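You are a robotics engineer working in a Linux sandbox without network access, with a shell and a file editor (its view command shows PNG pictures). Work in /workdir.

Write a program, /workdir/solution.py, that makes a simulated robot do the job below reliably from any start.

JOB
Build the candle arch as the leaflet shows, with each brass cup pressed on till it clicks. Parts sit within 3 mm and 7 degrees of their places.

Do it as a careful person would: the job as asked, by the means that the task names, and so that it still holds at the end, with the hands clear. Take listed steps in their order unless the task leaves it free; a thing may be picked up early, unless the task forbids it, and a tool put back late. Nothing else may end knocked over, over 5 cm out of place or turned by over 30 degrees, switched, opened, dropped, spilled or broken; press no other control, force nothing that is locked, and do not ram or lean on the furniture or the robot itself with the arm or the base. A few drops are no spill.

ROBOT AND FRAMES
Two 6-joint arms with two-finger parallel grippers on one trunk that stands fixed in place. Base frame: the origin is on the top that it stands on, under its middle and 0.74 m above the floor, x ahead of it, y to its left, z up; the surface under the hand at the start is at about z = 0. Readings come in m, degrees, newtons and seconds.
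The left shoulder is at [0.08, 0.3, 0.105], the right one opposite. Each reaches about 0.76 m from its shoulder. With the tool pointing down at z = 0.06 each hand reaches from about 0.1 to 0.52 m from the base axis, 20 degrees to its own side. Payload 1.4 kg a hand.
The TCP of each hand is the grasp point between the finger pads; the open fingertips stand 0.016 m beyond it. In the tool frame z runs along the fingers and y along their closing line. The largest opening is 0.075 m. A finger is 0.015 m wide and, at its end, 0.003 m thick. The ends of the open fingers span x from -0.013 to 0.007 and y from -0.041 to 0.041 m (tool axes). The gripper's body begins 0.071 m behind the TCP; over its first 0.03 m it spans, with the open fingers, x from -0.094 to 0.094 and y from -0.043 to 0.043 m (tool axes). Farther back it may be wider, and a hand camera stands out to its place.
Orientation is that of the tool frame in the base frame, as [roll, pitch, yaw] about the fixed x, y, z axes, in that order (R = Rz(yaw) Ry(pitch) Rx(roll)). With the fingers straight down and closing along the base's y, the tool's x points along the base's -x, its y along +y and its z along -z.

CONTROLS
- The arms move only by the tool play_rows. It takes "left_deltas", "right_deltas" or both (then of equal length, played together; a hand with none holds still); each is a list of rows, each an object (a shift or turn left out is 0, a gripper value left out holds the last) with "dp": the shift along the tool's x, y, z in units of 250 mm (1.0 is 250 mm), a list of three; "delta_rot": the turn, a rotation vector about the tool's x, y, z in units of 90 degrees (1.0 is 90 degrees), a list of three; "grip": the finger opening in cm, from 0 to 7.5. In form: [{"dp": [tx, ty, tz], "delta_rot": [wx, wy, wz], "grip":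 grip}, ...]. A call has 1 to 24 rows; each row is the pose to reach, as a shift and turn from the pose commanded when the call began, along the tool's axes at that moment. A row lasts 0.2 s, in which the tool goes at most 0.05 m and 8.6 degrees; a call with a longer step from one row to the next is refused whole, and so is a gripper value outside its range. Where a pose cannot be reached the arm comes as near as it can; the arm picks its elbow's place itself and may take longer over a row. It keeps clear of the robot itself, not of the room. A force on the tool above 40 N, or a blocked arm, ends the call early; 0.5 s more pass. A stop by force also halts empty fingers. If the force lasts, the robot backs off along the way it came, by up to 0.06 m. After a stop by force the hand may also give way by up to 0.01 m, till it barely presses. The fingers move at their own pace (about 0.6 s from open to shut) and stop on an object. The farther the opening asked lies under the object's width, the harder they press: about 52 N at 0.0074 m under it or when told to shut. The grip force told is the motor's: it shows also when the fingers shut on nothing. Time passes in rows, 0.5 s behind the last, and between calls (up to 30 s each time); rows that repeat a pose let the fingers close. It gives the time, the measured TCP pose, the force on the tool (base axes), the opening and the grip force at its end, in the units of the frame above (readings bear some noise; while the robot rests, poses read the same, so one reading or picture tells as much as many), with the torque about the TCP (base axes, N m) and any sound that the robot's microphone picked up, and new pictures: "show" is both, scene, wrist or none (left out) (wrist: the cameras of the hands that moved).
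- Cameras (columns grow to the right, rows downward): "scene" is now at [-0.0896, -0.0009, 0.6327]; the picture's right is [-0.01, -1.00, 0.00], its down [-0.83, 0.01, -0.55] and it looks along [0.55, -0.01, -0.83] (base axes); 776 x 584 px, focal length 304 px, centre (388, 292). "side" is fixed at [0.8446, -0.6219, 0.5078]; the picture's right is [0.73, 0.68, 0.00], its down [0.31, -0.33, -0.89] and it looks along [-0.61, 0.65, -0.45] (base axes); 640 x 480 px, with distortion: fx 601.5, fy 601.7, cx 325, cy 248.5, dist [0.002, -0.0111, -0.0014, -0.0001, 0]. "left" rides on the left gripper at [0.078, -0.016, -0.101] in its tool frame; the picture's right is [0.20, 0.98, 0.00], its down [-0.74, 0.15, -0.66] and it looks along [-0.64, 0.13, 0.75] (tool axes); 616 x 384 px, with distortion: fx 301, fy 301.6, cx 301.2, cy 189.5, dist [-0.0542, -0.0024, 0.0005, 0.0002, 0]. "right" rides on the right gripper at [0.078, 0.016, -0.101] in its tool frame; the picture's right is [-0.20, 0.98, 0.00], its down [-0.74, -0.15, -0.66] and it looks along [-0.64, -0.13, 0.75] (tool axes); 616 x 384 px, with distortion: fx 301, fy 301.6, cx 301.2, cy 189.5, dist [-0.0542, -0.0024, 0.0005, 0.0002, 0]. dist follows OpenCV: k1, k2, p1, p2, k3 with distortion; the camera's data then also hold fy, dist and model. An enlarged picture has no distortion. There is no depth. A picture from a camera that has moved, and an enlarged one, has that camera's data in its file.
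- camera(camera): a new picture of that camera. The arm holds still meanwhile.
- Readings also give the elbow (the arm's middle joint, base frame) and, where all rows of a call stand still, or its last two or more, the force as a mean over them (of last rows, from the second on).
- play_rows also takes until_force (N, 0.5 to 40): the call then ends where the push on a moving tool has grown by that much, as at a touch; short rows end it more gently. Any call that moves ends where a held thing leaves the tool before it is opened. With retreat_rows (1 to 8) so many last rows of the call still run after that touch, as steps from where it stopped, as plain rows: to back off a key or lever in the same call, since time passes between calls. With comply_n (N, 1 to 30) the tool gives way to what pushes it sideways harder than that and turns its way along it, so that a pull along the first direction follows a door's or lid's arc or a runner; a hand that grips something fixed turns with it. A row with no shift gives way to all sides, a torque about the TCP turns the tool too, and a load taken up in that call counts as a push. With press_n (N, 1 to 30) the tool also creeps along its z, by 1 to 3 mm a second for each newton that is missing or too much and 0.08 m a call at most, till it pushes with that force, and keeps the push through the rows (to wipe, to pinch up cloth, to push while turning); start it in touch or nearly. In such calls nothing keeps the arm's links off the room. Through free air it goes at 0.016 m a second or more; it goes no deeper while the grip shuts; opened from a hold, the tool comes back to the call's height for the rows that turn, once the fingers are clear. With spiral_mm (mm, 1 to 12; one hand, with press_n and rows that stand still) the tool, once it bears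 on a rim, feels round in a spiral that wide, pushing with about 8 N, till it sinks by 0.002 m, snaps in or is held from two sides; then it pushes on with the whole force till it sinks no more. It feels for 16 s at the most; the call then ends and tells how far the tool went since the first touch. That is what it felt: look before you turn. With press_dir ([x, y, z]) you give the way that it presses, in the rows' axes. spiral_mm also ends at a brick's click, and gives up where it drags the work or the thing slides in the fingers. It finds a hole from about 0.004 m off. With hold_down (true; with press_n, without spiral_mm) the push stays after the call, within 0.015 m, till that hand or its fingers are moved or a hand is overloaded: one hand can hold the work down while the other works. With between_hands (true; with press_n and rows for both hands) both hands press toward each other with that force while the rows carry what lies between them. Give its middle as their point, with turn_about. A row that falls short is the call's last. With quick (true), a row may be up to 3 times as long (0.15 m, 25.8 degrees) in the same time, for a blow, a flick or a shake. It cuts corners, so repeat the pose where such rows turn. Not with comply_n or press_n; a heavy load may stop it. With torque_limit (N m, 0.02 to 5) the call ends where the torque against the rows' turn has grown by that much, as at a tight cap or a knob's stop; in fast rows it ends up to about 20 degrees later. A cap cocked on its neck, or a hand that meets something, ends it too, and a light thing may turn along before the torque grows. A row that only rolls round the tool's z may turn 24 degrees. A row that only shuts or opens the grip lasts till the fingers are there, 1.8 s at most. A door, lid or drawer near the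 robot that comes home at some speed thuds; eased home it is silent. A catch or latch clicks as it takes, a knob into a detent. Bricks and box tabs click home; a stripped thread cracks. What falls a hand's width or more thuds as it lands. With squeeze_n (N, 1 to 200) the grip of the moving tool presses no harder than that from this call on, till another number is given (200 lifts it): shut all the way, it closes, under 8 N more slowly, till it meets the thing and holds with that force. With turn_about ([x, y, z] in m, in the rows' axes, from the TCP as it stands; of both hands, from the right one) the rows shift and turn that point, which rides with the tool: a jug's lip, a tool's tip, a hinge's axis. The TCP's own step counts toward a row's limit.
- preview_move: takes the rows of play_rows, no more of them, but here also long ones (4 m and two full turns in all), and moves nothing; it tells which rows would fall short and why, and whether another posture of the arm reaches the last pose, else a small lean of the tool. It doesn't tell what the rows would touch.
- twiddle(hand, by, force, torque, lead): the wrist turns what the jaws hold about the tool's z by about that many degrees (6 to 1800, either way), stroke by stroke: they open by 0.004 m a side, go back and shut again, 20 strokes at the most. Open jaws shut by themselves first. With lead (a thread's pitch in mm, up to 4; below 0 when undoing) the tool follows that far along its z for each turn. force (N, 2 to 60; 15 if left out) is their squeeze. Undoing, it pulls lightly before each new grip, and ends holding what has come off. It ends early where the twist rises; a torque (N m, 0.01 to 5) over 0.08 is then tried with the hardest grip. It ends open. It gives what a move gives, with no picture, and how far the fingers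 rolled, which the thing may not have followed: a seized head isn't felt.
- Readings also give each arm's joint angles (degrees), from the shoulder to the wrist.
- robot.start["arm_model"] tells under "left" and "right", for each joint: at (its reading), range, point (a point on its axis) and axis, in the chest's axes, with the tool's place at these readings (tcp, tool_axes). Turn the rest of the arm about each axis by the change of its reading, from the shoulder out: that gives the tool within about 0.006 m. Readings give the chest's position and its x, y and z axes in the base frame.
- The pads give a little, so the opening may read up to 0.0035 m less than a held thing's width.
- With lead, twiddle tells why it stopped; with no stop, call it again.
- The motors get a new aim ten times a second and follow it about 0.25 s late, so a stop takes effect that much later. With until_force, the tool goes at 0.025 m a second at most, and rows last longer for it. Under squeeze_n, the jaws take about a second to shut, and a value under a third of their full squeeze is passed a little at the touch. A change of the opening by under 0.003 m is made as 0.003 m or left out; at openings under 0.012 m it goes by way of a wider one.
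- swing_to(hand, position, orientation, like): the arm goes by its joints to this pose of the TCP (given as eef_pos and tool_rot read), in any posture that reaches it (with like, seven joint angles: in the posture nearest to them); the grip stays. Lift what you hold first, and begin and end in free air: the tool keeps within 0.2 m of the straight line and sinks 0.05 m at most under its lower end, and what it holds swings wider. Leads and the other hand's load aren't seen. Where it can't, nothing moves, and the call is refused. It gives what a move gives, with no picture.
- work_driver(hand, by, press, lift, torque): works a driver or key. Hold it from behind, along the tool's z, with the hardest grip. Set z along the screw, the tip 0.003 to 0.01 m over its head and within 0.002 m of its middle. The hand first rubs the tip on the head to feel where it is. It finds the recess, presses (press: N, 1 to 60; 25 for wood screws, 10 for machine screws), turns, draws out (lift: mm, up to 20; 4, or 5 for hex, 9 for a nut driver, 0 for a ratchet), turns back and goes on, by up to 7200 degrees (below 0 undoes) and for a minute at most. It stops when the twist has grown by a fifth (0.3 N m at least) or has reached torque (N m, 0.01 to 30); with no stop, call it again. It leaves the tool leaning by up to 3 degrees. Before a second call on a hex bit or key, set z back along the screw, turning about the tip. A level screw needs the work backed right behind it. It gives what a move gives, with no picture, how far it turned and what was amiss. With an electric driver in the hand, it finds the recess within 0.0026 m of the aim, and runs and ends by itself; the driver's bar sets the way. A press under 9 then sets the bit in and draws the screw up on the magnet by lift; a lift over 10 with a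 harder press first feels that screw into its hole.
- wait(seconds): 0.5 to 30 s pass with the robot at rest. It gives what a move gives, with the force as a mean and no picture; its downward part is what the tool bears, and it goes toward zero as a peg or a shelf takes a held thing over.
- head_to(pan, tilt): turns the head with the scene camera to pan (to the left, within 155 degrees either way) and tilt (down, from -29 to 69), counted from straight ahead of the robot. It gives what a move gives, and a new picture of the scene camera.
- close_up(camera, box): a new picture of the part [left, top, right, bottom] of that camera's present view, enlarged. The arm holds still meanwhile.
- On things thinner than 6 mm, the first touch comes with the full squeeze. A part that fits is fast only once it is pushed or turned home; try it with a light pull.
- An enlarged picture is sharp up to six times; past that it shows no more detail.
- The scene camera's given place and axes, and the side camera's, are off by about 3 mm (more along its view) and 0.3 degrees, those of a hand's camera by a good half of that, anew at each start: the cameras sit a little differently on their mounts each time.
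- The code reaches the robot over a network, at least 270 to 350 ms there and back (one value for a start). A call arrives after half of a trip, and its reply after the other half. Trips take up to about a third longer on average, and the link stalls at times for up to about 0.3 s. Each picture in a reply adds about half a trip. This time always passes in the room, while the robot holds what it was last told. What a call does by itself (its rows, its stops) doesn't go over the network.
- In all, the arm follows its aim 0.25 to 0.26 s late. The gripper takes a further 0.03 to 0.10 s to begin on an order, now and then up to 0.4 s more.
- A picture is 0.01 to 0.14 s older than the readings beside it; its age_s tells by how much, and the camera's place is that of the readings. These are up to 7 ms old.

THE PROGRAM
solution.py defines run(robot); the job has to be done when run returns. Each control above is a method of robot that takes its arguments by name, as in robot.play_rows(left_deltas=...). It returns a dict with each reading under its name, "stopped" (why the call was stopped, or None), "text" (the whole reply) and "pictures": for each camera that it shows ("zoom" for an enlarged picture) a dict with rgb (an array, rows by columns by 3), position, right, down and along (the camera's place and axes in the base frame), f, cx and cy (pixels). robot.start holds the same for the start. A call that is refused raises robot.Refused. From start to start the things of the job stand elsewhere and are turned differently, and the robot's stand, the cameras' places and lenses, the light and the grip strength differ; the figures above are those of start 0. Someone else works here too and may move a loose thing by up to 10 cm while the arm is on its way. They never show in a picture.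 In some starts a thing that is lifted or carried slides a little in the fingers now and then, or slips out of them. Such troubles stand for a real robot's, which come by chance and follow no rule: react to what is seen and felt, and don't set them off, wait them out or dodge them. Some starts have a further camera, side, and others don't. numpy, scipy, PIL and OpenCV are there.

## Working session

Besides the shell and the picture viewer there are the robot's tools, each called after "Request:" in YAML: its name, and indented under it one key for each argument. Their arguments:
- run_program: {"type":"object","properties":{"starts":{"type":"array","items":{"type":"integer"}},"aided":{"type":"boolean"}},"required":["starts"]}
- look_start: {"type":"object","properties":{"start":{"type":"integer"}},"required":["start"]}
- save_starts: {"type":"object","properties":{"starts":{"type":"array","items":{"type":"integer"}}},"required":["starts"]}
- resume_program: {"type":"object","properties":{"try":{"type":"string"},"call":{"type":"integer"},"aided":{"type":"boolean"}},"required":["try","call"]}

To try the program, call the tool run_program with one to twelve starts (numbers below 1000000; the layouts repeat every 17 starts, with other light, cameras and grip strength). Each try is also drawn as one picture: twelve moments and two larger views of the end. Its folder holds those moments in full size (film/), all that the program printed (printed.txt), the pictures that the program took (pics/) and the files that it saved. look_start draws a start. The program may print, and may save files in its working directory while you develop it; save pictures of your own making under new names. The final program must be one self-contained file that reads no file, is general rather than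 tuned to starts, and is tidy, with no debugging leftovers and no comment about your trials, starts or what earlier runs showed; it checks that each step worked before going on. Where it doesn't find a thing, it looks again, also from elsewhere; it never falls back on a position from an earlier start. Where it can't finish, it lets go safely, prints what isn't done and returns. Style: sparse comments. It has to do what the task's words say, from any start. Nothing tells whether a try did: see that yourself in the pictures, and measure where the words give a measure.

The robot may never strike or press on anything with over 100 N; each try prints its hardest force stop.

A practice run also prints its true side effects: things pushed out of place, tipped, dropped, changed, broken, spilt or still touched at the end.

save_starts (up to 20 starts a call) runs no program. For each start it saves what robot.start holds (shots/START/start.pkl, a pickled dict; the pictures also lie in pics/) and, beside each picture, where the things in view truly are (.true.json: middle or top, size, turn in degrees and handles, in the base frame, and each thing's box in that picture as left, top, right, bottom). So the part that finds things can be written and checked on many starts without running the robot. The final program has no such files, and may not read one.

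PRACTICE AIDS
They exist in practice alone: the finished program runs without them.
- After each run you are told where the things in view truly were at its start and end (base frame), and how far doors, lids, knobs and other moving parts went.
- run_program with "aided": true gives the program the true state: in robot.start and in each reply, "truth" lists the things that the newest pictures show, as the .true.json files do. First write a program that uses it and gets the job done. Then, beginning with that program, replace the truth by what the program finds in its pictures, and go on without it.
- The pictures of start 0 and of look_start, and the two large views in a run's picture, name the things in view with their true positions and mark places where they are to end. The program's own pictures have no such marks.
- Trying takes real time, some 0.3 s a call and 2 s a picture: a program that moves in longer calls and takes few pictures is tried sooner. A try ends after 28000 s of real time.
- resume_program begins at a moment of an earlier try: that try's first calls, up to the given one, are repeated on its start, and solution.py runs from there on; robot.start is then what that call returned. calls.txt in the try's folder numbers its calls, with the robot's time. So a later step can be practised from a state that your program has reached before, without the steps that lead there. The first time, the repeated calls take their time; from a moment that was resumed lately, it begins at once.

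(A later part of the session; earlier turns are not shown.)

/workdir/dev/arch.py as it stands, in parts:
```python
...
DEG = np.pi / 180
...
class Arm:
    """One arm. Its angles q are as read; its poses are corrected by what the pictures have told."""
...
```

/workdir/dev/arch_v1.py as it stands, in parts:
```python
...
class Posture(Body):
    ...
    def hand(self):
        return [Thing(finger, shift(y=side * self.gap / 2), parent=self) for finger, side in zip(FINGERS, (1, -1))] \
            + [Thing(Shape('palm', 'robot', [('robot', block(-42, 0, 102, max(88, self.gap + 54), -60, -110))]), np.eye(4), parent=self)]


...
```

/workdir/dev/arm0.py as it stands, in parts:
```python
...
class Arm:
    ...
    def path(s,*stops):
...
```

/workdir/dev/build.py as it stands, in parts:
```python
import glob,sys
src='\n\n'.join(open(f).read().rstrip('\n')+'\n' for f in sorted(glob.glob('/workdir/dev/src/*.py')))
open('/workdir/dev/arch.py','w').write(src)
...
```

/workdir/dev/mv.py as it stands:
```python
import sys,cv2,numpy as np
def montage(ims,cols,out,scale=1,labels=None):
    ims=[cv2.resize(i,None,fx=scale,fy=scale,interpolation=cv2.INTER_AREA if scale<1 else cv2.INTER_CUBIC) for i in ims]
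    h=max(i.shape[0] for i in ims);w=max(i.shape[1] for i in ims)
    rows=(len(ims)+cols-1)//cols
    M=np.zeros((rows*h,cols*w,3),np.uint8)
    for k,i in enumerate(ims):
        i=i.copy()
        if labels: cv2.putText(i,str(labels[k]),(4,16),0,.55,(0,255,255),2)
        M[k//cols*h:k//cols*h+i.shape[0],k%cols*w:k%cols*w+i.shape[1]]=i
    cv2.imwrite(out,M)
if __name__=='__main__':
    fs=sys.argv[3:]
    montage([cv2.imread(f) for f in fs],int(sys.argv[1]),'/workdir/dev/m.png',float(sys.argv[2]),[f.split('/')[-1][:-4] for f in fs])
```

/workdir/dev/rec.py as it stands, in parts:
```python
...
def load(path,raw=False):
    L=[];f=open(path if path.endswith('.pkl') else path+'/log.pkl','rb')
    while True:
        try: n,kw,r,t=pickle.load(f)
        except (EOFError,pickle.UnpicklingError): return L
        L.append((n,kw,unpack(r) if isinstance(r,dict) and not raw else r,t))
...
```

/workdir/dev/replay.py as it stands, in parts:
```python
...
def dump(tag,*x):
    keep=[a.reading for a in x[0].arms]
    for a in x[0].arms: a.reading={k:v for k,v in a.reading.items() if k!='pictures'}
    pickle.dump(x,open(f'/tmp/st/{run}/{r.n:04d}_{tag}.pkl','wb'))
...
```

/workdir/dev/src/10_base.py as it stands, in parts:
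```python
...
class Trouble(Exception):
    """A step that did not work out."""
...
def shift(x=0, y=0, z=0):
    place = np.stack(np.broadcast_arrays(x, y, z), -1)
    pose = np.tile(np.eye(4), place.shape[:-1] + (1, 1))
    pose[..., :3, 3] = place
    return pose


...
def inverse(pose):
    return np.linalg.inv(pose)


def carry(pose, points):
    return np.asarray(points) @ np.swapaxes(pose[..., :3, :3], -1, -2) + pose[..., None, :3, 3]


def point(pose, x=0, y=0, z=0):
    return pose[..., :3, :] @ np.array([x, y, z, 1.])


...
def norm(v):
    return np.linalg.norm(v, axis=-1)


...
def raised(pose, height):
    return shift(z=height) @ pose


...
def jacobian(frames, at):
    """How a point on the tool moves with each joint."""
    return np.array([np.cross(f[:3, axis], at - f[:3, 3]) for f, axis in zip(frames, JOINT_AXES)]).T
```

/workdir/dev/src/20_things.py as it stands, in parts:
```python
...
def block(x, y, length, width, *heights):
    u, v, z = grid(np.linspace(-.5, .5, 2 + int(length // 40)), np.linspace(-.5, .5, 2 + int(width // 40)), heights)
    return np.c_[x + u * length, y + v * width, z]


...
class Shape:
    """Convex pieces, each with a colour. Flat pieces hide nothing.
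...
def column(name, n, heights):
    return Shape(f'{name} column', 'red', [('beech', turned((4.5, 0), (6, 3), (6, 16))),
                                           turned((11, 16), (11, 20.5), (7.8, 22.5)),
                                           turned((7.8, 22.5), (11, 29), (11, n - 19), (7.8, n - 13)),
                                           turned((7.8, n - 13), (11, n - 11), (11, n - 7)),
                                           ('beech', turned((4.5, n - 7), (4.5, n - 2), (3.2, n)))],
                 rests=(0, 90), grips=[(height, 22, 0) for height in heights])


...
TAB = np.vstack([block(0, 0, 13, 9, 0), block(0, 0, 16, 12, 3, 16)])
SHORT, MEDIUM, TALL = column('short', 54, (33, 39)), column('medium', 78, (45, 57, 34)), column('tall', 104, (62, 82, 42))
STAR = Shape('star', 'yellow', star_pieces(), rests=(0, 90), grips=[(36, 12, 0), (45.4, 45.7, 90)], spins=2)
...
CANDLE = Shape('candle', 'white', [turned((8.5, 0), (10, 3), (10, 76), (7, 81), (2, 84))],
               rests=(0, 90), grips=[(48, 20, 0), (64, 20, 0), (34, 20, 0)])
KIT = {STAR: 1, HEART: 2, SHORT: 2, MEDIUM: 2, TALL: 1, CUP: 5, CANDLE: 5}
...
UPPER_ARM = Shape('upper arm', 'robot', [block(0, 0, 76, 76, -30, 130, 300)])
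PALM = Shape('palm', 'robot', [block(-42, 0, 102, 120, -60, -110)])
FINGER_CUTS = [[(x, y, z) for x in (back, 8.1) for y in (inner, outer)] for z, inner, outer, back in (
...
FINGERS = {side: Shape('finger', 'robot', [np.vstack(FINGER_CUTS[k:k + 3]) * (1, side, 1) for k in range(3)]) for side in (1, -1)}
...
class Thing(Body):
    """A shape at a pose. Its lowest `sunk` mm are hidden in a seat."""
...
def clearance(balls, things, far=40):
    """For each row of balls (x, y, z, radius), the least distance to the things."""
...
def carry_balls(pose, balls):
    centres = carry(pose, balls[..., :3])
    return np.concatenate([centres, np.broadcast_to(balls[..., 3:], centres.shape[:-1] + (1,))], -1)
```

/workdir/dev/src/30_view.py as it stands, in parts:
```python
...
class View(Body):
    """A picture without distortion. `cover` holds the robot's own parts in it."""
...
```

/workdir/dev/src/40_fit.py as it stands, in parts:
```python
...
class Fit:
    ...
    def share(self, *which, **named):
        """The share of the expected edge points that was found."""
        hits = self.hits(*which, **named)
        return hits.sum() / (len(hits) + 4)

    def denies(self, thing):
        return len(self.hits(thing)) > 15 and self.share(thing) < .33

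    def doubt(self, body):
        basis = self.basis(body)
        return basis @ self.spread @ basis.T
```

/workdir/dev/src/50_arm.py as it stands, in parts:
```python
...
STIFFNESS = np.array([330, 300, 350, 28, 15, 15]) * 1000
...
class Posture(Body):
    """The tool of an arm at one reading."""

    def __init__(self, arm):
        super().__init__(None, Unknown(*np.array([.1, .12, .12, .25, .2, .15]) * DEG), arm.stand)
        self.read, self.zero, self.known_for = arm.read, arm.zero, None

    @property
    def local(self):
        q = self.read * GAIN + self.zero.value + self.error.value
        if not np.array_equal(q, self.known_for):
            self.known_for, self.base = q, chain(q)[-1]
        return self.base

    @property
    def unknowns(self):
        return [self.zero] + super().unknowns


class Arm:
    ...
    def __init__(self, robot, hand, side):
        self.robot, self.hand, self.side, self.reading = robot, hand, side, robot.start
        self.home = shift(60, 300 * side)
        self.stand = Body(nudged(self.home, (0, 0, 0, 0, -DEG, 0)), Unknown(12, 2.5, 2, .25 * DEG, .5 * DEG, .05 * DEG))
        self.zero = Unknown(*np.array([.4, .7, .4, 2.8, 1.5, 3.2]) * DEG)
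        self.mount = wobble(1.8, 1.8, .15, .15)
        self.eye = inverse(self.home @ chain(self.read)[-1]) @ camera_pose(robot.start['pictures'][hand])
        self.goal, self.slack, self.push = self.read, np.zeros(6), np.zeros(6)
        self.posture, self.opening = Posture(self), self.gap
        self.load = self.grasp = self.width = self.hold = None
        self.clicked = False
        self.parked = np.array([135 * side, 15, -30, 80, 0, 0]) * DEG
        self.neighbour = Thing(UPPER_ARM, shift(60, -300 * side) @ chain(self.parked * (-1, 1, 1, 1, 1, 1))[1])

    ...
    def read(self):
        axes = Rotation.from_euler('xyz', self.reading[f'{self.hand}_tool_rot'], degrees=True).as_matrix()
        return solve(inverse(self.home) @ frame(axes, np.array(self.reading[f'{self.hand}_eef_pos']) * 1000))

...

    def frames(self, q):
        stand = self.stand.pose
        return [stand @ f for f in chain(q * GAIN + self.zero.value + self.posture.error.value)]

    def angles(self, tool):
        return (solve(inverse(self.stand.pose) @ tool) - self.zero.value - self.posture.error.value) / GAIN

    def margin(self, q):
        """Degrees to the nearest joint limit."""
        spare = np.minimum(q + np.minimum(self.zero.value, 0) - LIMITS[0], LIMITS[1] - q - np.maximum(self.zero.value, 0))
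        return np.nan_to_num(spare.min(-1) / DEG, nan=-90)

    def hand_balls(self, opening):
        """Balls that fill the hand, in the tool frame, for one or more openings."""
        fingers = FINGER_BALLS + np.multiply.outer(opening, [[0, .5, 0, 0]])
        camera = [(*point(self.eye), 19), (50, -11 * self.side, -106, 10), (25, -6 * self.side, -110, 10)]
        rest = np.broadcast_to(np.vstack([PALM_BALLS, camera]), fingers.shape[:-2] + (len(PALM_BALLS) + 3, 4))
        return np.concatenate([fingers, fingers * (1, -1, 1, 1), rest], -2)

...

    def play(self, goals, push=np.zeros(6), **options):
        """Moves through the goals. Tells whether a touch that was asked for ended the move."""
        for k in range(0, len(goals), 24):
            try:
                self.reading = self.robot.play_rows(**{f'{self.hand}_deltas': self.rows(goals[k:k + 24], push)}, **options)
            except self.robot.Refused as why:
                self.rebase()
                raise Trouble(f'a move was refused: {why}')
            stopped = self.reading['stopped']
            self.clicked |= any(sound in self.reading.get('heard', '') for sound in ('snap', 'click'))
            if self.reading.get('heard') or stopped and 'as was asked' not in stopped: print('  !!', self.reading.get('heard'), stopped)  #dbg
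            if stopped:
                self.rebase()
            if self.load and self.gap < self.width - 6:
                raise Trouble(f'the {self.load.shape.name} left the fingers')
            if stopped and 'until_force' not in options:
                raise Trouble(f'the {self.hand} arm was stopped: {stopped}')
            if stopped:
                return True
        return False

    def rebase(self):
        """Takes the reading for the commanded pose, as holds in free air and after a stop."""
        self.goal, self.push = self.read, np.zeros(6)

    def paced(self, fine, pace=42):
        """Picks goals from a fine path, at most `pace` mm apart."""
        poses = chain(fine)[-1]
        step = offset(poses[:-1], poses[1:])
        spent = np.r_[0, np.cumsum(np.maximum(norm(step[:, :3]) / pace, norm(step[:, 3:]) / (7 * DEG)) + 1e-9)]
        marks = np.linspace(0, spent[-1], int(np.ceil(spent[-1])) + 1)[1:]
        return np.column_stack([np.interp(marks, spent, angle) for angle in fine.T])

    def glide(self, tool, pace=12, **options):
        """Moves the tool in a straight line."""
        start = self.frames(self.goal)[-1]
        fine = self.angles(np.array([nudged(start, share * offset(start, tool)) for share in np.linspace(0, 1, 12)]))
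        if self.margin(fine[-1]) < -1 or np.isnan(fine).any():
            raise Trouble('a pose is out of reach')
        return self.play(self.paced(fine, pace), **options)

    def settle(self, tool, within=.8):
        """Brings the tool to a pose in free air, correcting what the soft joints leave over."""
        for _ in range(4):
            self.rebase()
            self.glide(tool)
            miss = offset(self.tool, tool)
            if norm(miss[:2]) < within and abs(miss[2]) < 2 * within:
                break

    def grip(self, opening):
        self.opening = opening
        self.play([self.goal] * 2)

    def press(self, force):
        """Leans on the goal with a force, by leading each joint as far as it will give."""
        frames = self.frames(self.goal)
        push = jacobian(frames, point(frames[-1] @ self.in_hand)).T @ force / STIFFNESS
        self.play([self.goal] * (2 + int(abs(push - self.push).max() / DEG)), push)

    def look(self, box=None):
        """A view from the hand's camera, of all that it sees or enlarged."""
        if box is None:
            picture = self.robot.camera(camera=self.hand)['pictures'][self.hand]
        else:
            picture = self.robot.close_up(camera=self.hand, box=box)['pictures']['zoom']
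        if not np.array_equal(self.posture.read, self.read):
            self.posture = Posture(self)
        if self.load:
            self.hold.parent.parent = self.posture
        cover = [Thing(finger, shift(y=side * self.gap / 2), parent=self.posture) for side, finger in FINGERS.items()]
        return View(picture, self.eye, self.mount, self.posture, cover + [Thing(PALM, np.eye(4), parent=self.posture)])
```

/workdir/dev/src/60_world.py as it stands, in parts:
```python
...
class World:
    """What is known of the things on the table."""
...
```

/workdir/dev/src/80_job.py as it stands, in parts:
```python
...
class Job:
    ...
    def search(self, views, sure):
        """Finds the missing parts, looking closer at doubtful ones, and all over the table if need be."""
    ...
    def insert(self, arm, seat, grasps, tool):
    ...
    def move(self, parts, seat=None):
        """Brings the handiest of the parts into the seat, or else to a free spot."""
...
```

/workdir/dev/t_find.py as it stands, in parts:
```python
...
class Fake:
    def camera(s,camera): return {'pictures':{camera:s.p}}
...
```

```bash
cd /workdir; export OMP_NUM_THREADS=1; cat > /tmp/a.py <<'E'
import sys;sys.path.insert(0,'/workdir/dev')
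from tools import *
import pickle,re,collections
D=pickle.load(open('runs/018_start0/probe.pkl','rb'))
class F:pass
R=F();R.start=pickle.load(open('shots/0/start.pkl','rb'));arm=Arm(R,'left',1);W=World([arm,Arm(R,'right',-1)])
Q=[];B=[];S=[]
for q,r,t in D:
    if t.startswith('every'): Q.append(q);B.append(0);S.append(0)
    elif "row 2 (row 2: the arm would meet" in t: Q.append(q);B.append(1);S.append(float(re.search(r'short by ([\d.]+)',t)[1]))
Q=np.array(Q);B=np.array(B);S=np.array(S)
fr=arm.frames(Q);balls=arm.hand_balls(38);hand=carry_balls(fr[-1],balls)
pl=clearance(hand,[W.robot[1]],90);po=clearance(hand,[W.robot[0]],90)
x,y,z=np.moveaxis(carry(inverse(fr[1]),hand[...,:3]),-1,0);own=(np.sqrt(x**2+y**2+(z-np.clip(z,0,264))**2)-45-hand[...,3]).min(-1)
T=fr[-1];rad=norm(T[:,:2,3]-(60,300))
k=np.argsort(-np.minimum(pl,own)*B)[:45]
for i in k: print((Q[i]/DEG).round(),'pl',pl[i].round(),'own',own[i].round(),'pole',po[i].round(),'r',rad[i].round(),'z',T[i,2,3].round(),'short',S[i])
print('ok:')
for i in np.argsort(np.minimum(pl,own)+1000*B)[:25]: print((Q[i]/DEG).round(),'pl',pl[i].round(),'own',own[i].round(),'pole',po[i].round(),'r',rad[i].round(),'z',T[i,2,3].round())
for lo in range(0,40,5):
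    m=(np.minimum(pl,own)>=lo)&(np.minimum(pl,own)<lo+5);print(lo,m.sum(),B[m].sum())
pickle.dump((Q,B),open('/tmp/guard.pkl','wb'))
E
python3 /tmp/a.py
```

```text
[-71.  -5.  40.  61. -13. -68.] pl 90.0 own 102.0 pole 14.0 r 210.0 z 54.0 short 0.099
[-83. -10.  38.  63.  14. -93.] pl 90.0 own 111.0 pole 12.0 r 219.0 z 57.0 short 0.081
[-85.  -6.  30.  62.   1. -18.] pl 90.0 own 73.0 pole 16.0 r 216.0 z 82.0 short 0.08
[-70. -34.  61.  25. -48.  43.] pl 54.0 own 65.0 pole 14.0 r 243.0 z 81.0 short 0.118
[-75. -42.  67.  12. -30.  21.] pl 50.0 own 57.0 pole 11.0 r 256.0 z 81.0 short 0.086
[ 51. -21.  59.  55.  50. -94.] pl 52.0 own 45.0 pole 90.0 r 176.0 z 31.0 short 0.003
[-89. -24.  53.  41.  10. -27.] pl 64.0 own 43.0 pole 25.0 r 200.0 z 40.0 short 0.107
[-80. -30.  64.  20.  14. -18.] pl 41.0 own 53.0 pole 38.0 r 232.0 z 31.0 short 0.006
[-99. -43.  70.  10.  21. -15.] pl 39.0 own 64.0 pole 5.0 r 249.0 z 63.0 short 0.109
[ 63. -34.  63.  45. -32.  62.] pl 38.0 own 37.0 pole 90.0 r 168.0 z 26.0 short 0.012
[-26.  -5.  54.  65. -31. -49.] pl 39.0 own 36.0 pole 89.0 r 149.0 z 53.0 short 0.008
[ 97. -33.  51.  67.  18. -74.] pl 40.0 own 30.0 pole 90.0 r 139.0 z 61.0 short 0.008
[ 71.  -0.  46.  71. -16. -27.] pl 41.0 own 30.0 pole 90.0 r 111.0 z 50.0 short 0.006
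[103. -37.  70.   8.  -9.   8.] pl 30.0 own 55.0 pole 90.0 r 254.0 z 45.0 short 0.011
[ 63. -22.  51.  72.  17.  58.] pl 43.0 own 29.0 pole 90.0 r 133.0 z 70.0 short 0.011
[-75. -26.  51.  64.  -0. -53.] pl 29.0 own 29.0 pole 87.0 r 130.0 z 50.0 short 0.03
[ 88. -38.  71.  11. -40.  31.] pl 28.0 own 64.0 pole 90.0 r 243.0 z 56.0 short 0.005
[-94.  -8.  55.  56.  23.  58.] pl 27.0 own 45.0 pole 36.0 r 156.0 z 26.0 short 0.017
[ 31. -36.  66.  46. -41.  70.] pl 27.0 own 30.0 pole 90.0 r 164.0 z 26.0 short 0.004
[-106.  -30.   51.   71.   14. -101.] pl 31.0 own 27.0 pole 90.0 r 135.0 z 53.0 short 0.019
[-41. -14.  50.  74. -20. -44.] pl 39.0 own 21.0 pole 90.0 r 121.0 z 71.0 short 0.011
[-104.  -16.   47.   81.   22.   43.] pl 34.0 own 20.0 pole 86.0 r 116.0 z 95.0 short 0.003
[-57. -24.  54.  67.  12.  58.] pl 35.0 own 19.0 pole 90.0 r 123.0 z 53.0 short 0.003
[56.  1. 52. 71. 25. 32.] pl 28.0 own 18.0 pole 90.0 r 113.0 z 50.0 short 0.039
[-56. -43.  73.  22. -19.  23.] pl 18.0 own 25.0 pole 73.0 r 200.0 z 17.0 short 0.032
[ 72. -28.  55.  73. -39. 105.] pl 37.0 own 18.0 pole 90.0 r 134.0 z 54.0 short 0.006
[102.   7.  48.  66. -24. -34.] pl 17.0 own 46.0 pole 90.0 r 133.0 z 35.0 short 0.018
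[46. 18. 46. 72. 26. 24.] pl 18.0 own 17.0 pole 90.0 r 120.0 z 40.0 short 0.041
[-58. -56.  70.  47.  43. -52.] pl 27.0 own 17.0 pole 90.0 r 161.0 z 49.0 short 0.035
[ 50. -25.  52.  80. -40. 115.] pl 32.0 own 16.0 pole 90.0 r 127.0 z 65.0 short 0.01
[ 78.   7.  53.  68. -19. -23.] pl 17.0 own 15.0 pole 90.0 r 91.0 z 34.0 short 0.037
[102.  11.  52.  70. -22. -22.] pl 15.0 own 15.0 pole 90.0 r 93.0 z 39.0 short 0.054
[-13. -25.  51.  71.  -9. -52.] pl 31.0 own 15.0 pole 90.0 r 115.0 z 65.0 short 0.01
[ 55. -40.  57.  60.  15. -50.] pl 28.0 own 15.0 pole 90.0 r 128.0 z 50.0 short 0.012
[-80. -14.  55.  57.   8.  47.] pl 14.0 own 34.0 pole 59.0 r 132.0 z 21.0 short 0.015
[ 64. -14.  56.  61.  -8. -31.] pl 18.0 own 14.0 pole 90.0 r 98.0 z 22.0 short 0.024
[-23.  -9.  50.  72.  15.  32.] pl 34.0 own 14.0 pole 90.0 r 102.0 z 57.0 short 0.011
[ 13. -29.  39.  83.  -2. -34.] pl 30.0 own 14.0 pole 90.0 r 97.0 z 116.0 short 0.007
[-109.  -41.   55.   65.   19.  -60.] pl 29.0 own 13.0 pole 87.0 r 126.0 z 57.0 short 0.025
[ -56.  -33.   48.   83.   29. -107.] pl 28.0 own 13.0 pole 90.0 r 114.0 z 83.0 short 0.009
[ 57. -35.  56.  70. -15.  94.] pl 25.0 own 13.0 pole 90.0 r 119.0 z 46.0 short 0.018
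[36.  9. 49. 64. 26. 34.] pl 12.0 own 35.0 pole 90.0 r 134.0 z 29.0 short 0.023
[-34.   3.  48.  74. -12. -17.] pl 12.0 own 12.0 pole 90.0 r 80.0 z 49.0 short 0.039
[-46. -31.  55.  70.  10.  65.] pl 24.0 own 11.0 pole 90.0 r 116.0 z 59.0 short 0.013
[-12. -73.  72.  28.  15.  -7.] pl 27.0 own 11.0 pole 90.0 r 205.0 z 108.0 short 0.003
ok:
[ 17. -14.  38.  75.   2.  14.] pl 38.0 own 1.0 pole 90.0 r 123.0 z 87.0
[ 43. -16.  46.  72.   6.  25.] pl 23.0 own 1.0 pole 90.0 r 108.0 z 65.0
[ 42. -41.  48.  51. -11.  17.] pl 8.0 own 2.0 pole 90.0 r 188.0 z 110.0
[-38. -60.  63.  56.  35. -45.] pl 18.0 own 2.0 pole 90.0 r 144.0 z 72.0
[-6.  2. 40. 72. -2. -4.] pl 33.0 own 3.0 pole 90.0 r 113.0 z 51.0
[129. -46.  51.  65. -38.  60.] pl 22.0 own 3.0 pole 90.0 r 154.0 z 103.0
[-51. -42.  71.  61.  64. -91.] pl 13.0 own 3.0 pole 90.0 r 153.0 z 47.0
[ 67. -43.  49.  70. -14.  42.] pl 4.0 own 4.0 pole 90.0 r 118.0 z 90.0
[-22.  -5.  41.  65.   2.  11.] pl 23.0 own 4.0 pole 90.0 r 143.0 z 47.0
[107. -50.  52.  78. -33.  71.] pl 9.0 own 5.0 pole 90.0 r 106.0 z 93.0
[ 64. -32.  49.  49.   1.  -2.] pl 18.0 own 5.0 pole 90.0 r 190.0 z 77.0
[ 71. -39.  42.  65.   1.  -3.] pl 20.0 own 6.0 pole 90.0 r 151.0 z 121.0
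[ 76. -24.  35.  83.  -0.  -6.] pl 54.0 own 6.0 pole 90.0 r 105.0 z 120.0
[134.  -2.  48.  62. -10. -27.] pl 6.0 own 42.0 pole 90.0 r 124.0 z 24.0
[ -1. -19.  52.  43.  -3.  11.] pl 27.0 own 6.0 pole 90.0 r 192.0 z 32.0
[ 52. -41.  56.  54.  12. -28.] pl 19.0 own 7.0 pole 90.0 r 148.0 z 60.0
[18.  4. 41. 76. 13. 21.] pl 44.0 own 8.0 pole 90.0 r 111.0 z 60.0
[-23. -23.  40.  71.  -0.  23.] pl 30.0 own 8.0 pole 90.0 r 133.0 z 93.0
[ 10. -29.  42.  60.  -4.  14.] pl 14.0 own 8.0 pole 90.0 r 169.0 z 96.0
[-55.  -0.  46.  64.  -7. -19.] pl 8.0 own 27.0 pole 90.0 r 121.0 z 27.0
[-45. -25.  49.  69.   2.  34.] pl 16.0 own 9.0 pole 90.0 r 110.0 z 64.0
[ 82. -22.  38.  68.  -0.   4.] pl 31.0 own 10.0 pole 90.0 r 153.0 z 98.0
[-26. -26.  53.  48.   4. -16.] pl 28.0 own 10.0 pole 90.0 r 171.0 z 44.0
[-41. -44.  60.  65. -63.  80.] pl 24.0 own 10.0 pole 73.0 r 169.0 z 94.0
[-63. -48.  66.  44. -38.  49.] pl 21.0 own 11.0 pole 55.0 r 174.0 z 51.0
0 27 17
5 32 18
10 34 14
15 29 9
20 23 2
25 33 6
30 24 3
35 34 3
```

```bash
cd /workdir; export OMP_NUM_THREADS=1; cat > /tmp/a.py <<'E'
import sys;sys.path.insert(0,'/workdir/dev')
from tools import *
import pickle
Q,B=pickle.load(open('/tmp/guard.pkl','rb'))
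class F:pass
R=F();R.start=pickle.load(open('shots/0/start.pkl','rb'));arm=Arm(R,'left',1);W=World([arm,Arm(R,'right',-1)])
fr=arm.frames(Q);T=fr[-1]
po=clearance(carry_balls(T,arm.hand_balls(38)),[W.robot[0]],90);m=po>45
print('near pole',[(int(p),int(b)) for p,b in zip(po[~m],B[~m])])
def feats(P,R1,H,R2):
    w=carry(T,P[:,:3]);d=w[...,:2]-(60,300);side=norm(d)-R1
    a=np.hypot(np.maximum(side,0),np.maximum(w[...,2]-H,0))+np.minimum(side,0)*(w[...,2]<H)-P[:,3]
    x,y,z=np.moveaxis(carry(inverse(fr[1]),P[:,:3]@np.swapaxes(T[:,:3,:3],1,2)+T[:,None,:3,3]),-1,0)
    b=np.sqrt(x**2+y**2+(z-np.clip(z,0,264))**2)-R2-P[:,3]
    return a.min(1),b.min(1)
base=arm.hand_balls(38)
for name,P in [('base',base),('+x',np.vstack([base,[(x,y,-86,16) for x in(16,40,60,78) for y in(-27,0,27)]])),('nocam',base[:-3]),('nocam+x',np.vstack([base[:-3],[(x,y,-86,16) for x in(16,40,60,78) for y in(-27,0,27)]]))]:
    best=[]
    for R1 in range(30,90,4):
        for H in(20,40,60,80,100,120,145,165):
            for R2 in range(25,70,5):
                a,b=feats(P,R1,H,R2);p=np.minimum(a,b)<0
                best.append(((p!=B)[m].sum(),(p&(B==0))[m].sum(),R1,H,R2))
    print(name,sorted(best)[:4],B[m].sum(),m.sum())
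E
python3 /tmp/a.py
```

```text
near pole [(42, 0), (11, 1), (42, 0), (13, 1), (31, 0), (23, 0), (40, 0), (16, 1), (24, 1), (12, 1), (30, 0), (22, 0), (8, 0), (34, 0), (36, 1), (34, 0), (7, 0), (27, 0), (39, 0), (20, 0), (4, 1), (15, 0), (21, 0), (18, 0), (28, 0), (30, 0), (38, 1), (14, 1), (30, 0), (43, 0), (32, 0), (20, 0), (4, 0)]
base [(np.int64(46), np.int64(17), 82, 100, 25), (np.int64(46), np.int64(17), 82, 100, 30), (np.int64(46), np.int64(17), 82, 100, 35), (np.int64(46), np.int64(17), 82, 100, 40)] 71 339
+x [(np.int64(63), np.int64(39), 82, 100, 25), (np.int64(64), np.int64(41), 82, 100, 30), (np.int64(65), np.int64(33), 78, 100, 25), (np.int64(66), np.int64(35), 78, 100, 30)] 71 339
nocam [(np.int64(41), np.int64(7), 82, 100, 55), (np.int64(41), np.int64(10), 82, 100, 60), (np.int64(42), np.int64(7), 82, 100, 25), (np.int64(42), np.int64(7), 82, 100, 30)] 71 339
nocam+x [(np.int64(63), np.int64(39), 82, 100, 25), (np.int64(64), np.int64(32), 78, 100, 25), (np.int64(64), np.int64(41), 82, 100, 30), (np.int64(65), np.int64(34), 78, 100, 30)] 71 339
```

```bash
cd /workdir; cp -r dev/src dev/src13; python3 - <<'E'
import re
def sub(f,a,b,n=1):
    p='/workdir/dev/src/'+f;s=open(p).read();assert s.count(a)>=1,(f,a);open(p,'w').write(s.replace(a,b) if n==0 else s.replace(a,b,n))
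# shapes
sub('20_things.py',"column('short', 54, (33, 39)), column('medium', 78, (45, 57, 34)), column('tall', 104, (62, 82, 42))","column('short', 54, (33, 39)), column('medium', 78, (45, 57, 34)), column('tall', 104, (62, 82, 42))")
sub('20_things.py',"grips=[(height, 22, 0) for height in heights])","grips=[(height, 22, 0) for height in (*heights, n - 10, 22)])")
sub('20_things.py',"grips=[(48, 20, 0), (64, 20, 0), (34, 20, 0)])","grips=[(height, 20, 0) for height in (48, 64, 34, 16)])")
sub('20_things.py',"PALM = Shape('palm', 'robot', [block(-42, 0, 102, 120, -60, -110)])","""FOREARM = Shape('forearm', 'robot', [block(125, 0, 320, 76, 20, 100)])
WRIST = Shape('wrist', 'robot', [block(20, 0, 120, 76, -80, 80)])
PALM = Shape('palm', 'robot', [block(-42, 0, 102, 120, -60, -110)])
CAMERA = Shape('camera', 'robot', [block(62, 0, 72, 72, -84, -124)])""")
# fit
sub('40_fit.py',"""    def denies(self, thing):
        return len(self.hits(thing)) > 15 and self.share(thing) < .33
""","""    def denies(self, thing):
        \"\"\"Whether the thing should be in sight, and no view shows it.\"\"\"
        hits = [self.hits(thing, view) for view in self.views]
        return sum(map(len, hits)) > 15 and all(h.sum() < .33 * (len(h) + 6) for h in hits)
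""")
# arm
sub('50_arm.py',"self.posture, self.opening = Posture(self), self.gap","self.posture, self.opening = Posture(self), OPEN")
sub('50_arm.py',"GAIN = ","OPEN = 75\nGAIN = ")
sub('50_arm.py',"""        self.load = self.grasp = self.width = self.hold = None
""","""        self.load = self.hold = self.width = None
""")
sub('50_arm.py',"""    def frames(self, q):""","""    @property
    def fingers(self):
        return [Thing(finger, shift(y=side * self.gap / 2), parent=self.posture) for side, finger in FINGERS.items()]

    @property
    def body(self):
        frames = self.frames(self.read)
        limbs = [Thing(shape, frames[j]) for shape, j in ((UPPER_ARM, 1), (FOREARM, 2), (WRIST, 4), (PALM, 6), (CAMERA, 6))]
        return limbs + [Thing(finger.shape, frames[6] @ finger.base) for finger in self.fingers]

    def frames(self, q):""")
sub('50_arm.py','''    def play(self, goals, push=np.zeros(6), **options):
        """Moves through the goals. Tells whether a touch that was asked for ended the move."""
''','''    def play(self, goals, push=np.zeros(6), until_force=None):
        """Moves through the goals. Tells whether a touch that was asked for ended the move."""
        options = {'until_force': until_force} if until_force else {}
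''')
sub('50_arm.py',"if stopped and 'until_force' not in options:","if stopped and not until_force:")
sub('50_arm.py',"def glide(self, tool, pace=12, **options):","def glide(self, tool, pace=12, until_force=None):")
sub('50_arm.py',"return self.play(self.paced(fine, pace), **options)","return self.play(self.paced(fine, pace), until_force=until_force)")
sub('50_arm.py',"""            if norm(miss[:2]) < within and abs(miss[2]) < 2 * within:
                break

    def grip(self, opening):
        self.opening = opening
        self.play([self.goal] * 2)
""","""            if norm(miss[:2]) < within and abs(miss[2]) < 1.5 * within:
                return
        if norm(miss[:3]) > 4:
            raise Trouble(f'the {self.hand} hand does not get to its place')

    def rise(self, height):
        \"\"\"Lifts the tool, as far as the joints allow.\"\"\"
        self.rebase()
        tools = raised(self.tool, np.arange(5, height + 1, 5.))
        tools = tools[np.logical_and.accumulate(self.margin(self.angles(tools)) > -.5)]
        if len(tools):
            self.glide(tools[-1])

    def grip(self, opening):
        self.opening = min(opening, OPEN)
        try:
            self.play([self.goal] * 2)
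        except Trouble:
            # A jolt halts the fingers.
            self.play([self.goal] * 2)
""")
sub('50_arm.py','''    def press(self, force):
        """Leans on the goal with a force, by leading each joint as far as it will give."""
        frames = self.frames(self.goal)
        push = jacobian(frames, point(frames[-1] @ self.in_hand)).T @ force / STIFFNESS
''','''    def press(self, force, at):
        """Presses down at a point, by leading each joint as far as it will give."""
        push = jacobian(self.frames(self.goal), at)[2] * -force / STIFFNESS
''')
sub('50_arm.py','''    def look(self, box=None):
        """A view from the hand's camera, of all that it sees or enlarged."""
        if box is None:
            picture = self.robot.camera(camera=self.hand)['pictures'][self.hand]
        else:
            picture = self.robot.close_up(camera=self.hand, box=box)['pictures']['zoom']
''','''    def look(self):
        picture = self.robot.camera(camera=self.hand)['pictures'][self.hand]
''')
sub('50_arm.py',"""        cover = [Thing(finger, shift(y=side * self.gap / 2), parent=self.posture) for side, finger in FINGERS.items()]
        return View(picture, self.eye, self.mount, self.posture, cover + [Thing(PALM, np.eye(4), parent=self.posture)])""",
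"""        return View(picture, self.eye, self.mount, self.posture, self.fingers + [Thing(PALM, np.eye(4), parent=self.posture)])""")
E
cat dev/t_find.py dev/t_plan.py
```

```text
from tools import *
import io,contextlib,pickle
class Fake:
    def camera(s,camera): return {'pictures':{camera:s.p}}
def survey(run):
    L=load(run);R=Fake();R.start=L[0][2];arms={h:Arm(R,h,s) for h,s in(('left',1),('right',-1))};W=World(arms.values())
    err=wobble(3.5,5,.35,.35);S=[];H={h:[] for h in arms}
    for n,k,r,t in L[1:]:
        if 'left_eef_pos' in r:
            for a in arms.values(): a.reading=r
        for c,p in r['pictures'].items():
            if t in('scene','tile') and (c=='scene' or k.get('camera')=='scene'):
                S.append(View(p,camera_pose(p),err,cover=W.robot+[Thing(UPPER_ARM,a.frames(a.read)[1]) for a in arms.values()]))
            elif 'view' in t: R.p=p;H[c].append(arms[c].look())
    t0=time.time();W.find_fixtures(S[0],S[1:]);t1=time.time()
    marks=[t for t in W.fixtures.values() if t.shape.flat];stock=list(W.parts)
    un=[err]+[t.error for t in marks];Fit(S[1:],marks+stock,un,W.things).refine(2,1);V=S[1:]
    for h,a in arms.items():
        good=calibrate(a,H[h],marks+stock,W.things);V+=good;un+=[u for v in good for u in v.unknowns]
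    t2=time.time();f=Fit(V,marks+stock+[c for v in V[3:] for c in v.cover[:2]],un,W.things).refine(3,2,1.2,.8);t3=time.time()
    print('stock',np.array([f.share(s) for s in stock]),'views',np.array([f.share(view=v) for v in V]))
    W.parts=[p for p in W.parts if not f.denies(p)]
    for v in V: v.maps={k:m for k,m in v.maps.items()}
    pickle.dump((W,V,truths(L)),open(f'/tmp/wv{run.split("start")[1]}.pkl','wb'))
    found=W.find_parts(V,[]);t4=time.time()
    print('times %.1f %.1f %.1f %.1f'%(t1-t0,t2-t1,t3-t2,t4-t3))
    return L,W,V,S,arms,found
if __name__=='__main__':
  for s in sys.argv[1:]:
    if s=='v': continue
    buf=io.StringIO()
    with contextlib.redirect_stdout(sys.stdout if 'v' in sys.argv else buf): L,W,V,S,arms,found=survey(f'runs/010_start{s}')
    print('START',s,'missing',[m.name for m in W.missing()],[t.name for t in W.fixtures],buf.getvalue().splitlines()[-1:])
    g=W.fixtures[FOOT].middle-np.array([t for t in truths(L) if 'foot' in t['name']][0]['centre'])*1000;print('  gauge',g,buf.getvalue().split('stock')[-1].split('views')[0]);print('  ',[l for l in buf.getvalue().splitlines() if l[:4] in('cali','fixt')])
    for t in truths(L):
        sh=NAMES.get(t['name'])
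        if sh is None: continue
        c=np.array(t['centre'])*1000;P=[p for p in W.things if p.shape is sh]
        if not P: print('   NONE',t);continue
        p=min(P,key=lambda p:norm(p.middle-c));d=p.middle-c-g+(0,0,2*(sh is CANDLE))
        if norm(d)>2.6 or abs(lean(p.pose)/DEG-t['tilt'])>4: print('   ',sh.name,c,t['tilt'],'err',d,round(lean(p.pose)/DEG))
    cv2.imwrite(f'dev/find{s}.png',overlay(S[0],W.things,2)[150:900])
    pickle.dump(([(t.shape.name,t.pose,t.sunk) for t in W.things],{h:(a.zero.value,a.stand.error.value) for h,a in arms.items()}),open(f'dev/world{s}.pkl','wb'))
from tools import *
import pickle
SH={s.name:s for s in [FOOT,WOOD_TRAY,CANDLE_TRAY,LEAFLET,BASKET,*KIT]}
class Fake: pass
for s in sys.argv[1:]:
    R=Fake();R.start=pickle.load(open(f'shots/{s}/start.pkl','rb'));arms=[Arm(R,h,k) for h,k in(('left',1),('right',-1))];W=World(arms)
    T,C=pickle.load(open(f'dev/world{s}.pkl','rb'))
    for a in arms: a.zero.value,a.stand.error.value=C[a.hand]
    for n,p,k in T:
        t=Thing(SH[n],p,sunk=k)
        if SH[n] in KIT: W.parts.append(t)
        else: W.fixtures[SH[n]]=t
    F=W.fixtures[FOOT].pose;cols=[SHORT,SHORT,MEDIUM,MEDIUM,TALL]
    seats=[(sh,F@shift(x,y,12)) for sh,(x,y) in zip([STAR,HEART,HEART]+cols,SLOTS+HOLES)]
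    seats+=[(CUP,p@shift(z=sh.height-7)) for sh,p in seats[3:]];seats+=[(CANDLE,p@shift(z=10.5)) for sh,p in seats[8:]]
    loose=list(W.parts);print('START',s);t00=time.time();A.print=lambda *a:None
    for sh,goal in seats:
        c=[p for p in loose if p.shape is sh]
        if not c: W.parts.append(Thing(sh,goal));continue
        out=sh.name[:6]+':'
        while True:
            t0=time.time();P=Planner(W,arms,sh,goal);tb=[P.tables(p.pose,p) for p in c];first=np.array([[x[0] for x in t] for t in tb])
            try: k,a,g,stop,tool=P.best(first)
            except Trouble as e: out+=f' FAIL seat {point(goal).round()} {[c.min() for c,_ in P.seat]} pick {first.min((1,2))}';stop=None;k=0;break
            stop=tool@inverse(P.grasps.tool[g]) if stop else None;tot=(first+P.onward()[0]).min();q0=arms[a].angles(tb[k][a][1][g])/DEG;q1=arms[a].angles(tool)/DEG
            tl=P.grasps.tool[g];phi=np.arctan2(np.hypot(tl[0,2],tl[1,2]),-tl[2,2])/DEG
            out+=f' [{arms[a].hand[0]} c{tot:.0f} h{P.grasps.pinch[g][2,3]:.0f} phi{phi:.0f} j56 {q0[4]:.0f},{q0[5]:.0f}>{q1[4]:.0f},{q1[5]:.0f}'+(f' via {point(stop).round()[:2]} {lean(stop)/DEG:.0f}' if stop is not None else '')+f' {time.time()-t0:.1f}s]'
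            if stop is None: break
            c[k].put(stop);c=[c[k]]
        c[k].put(goal);loose.remove(c[k])
        if 'via' in out or 'FAIL' in out or tot>9: print('  ',out)
    print('   total',round(time.time()-t00))
```

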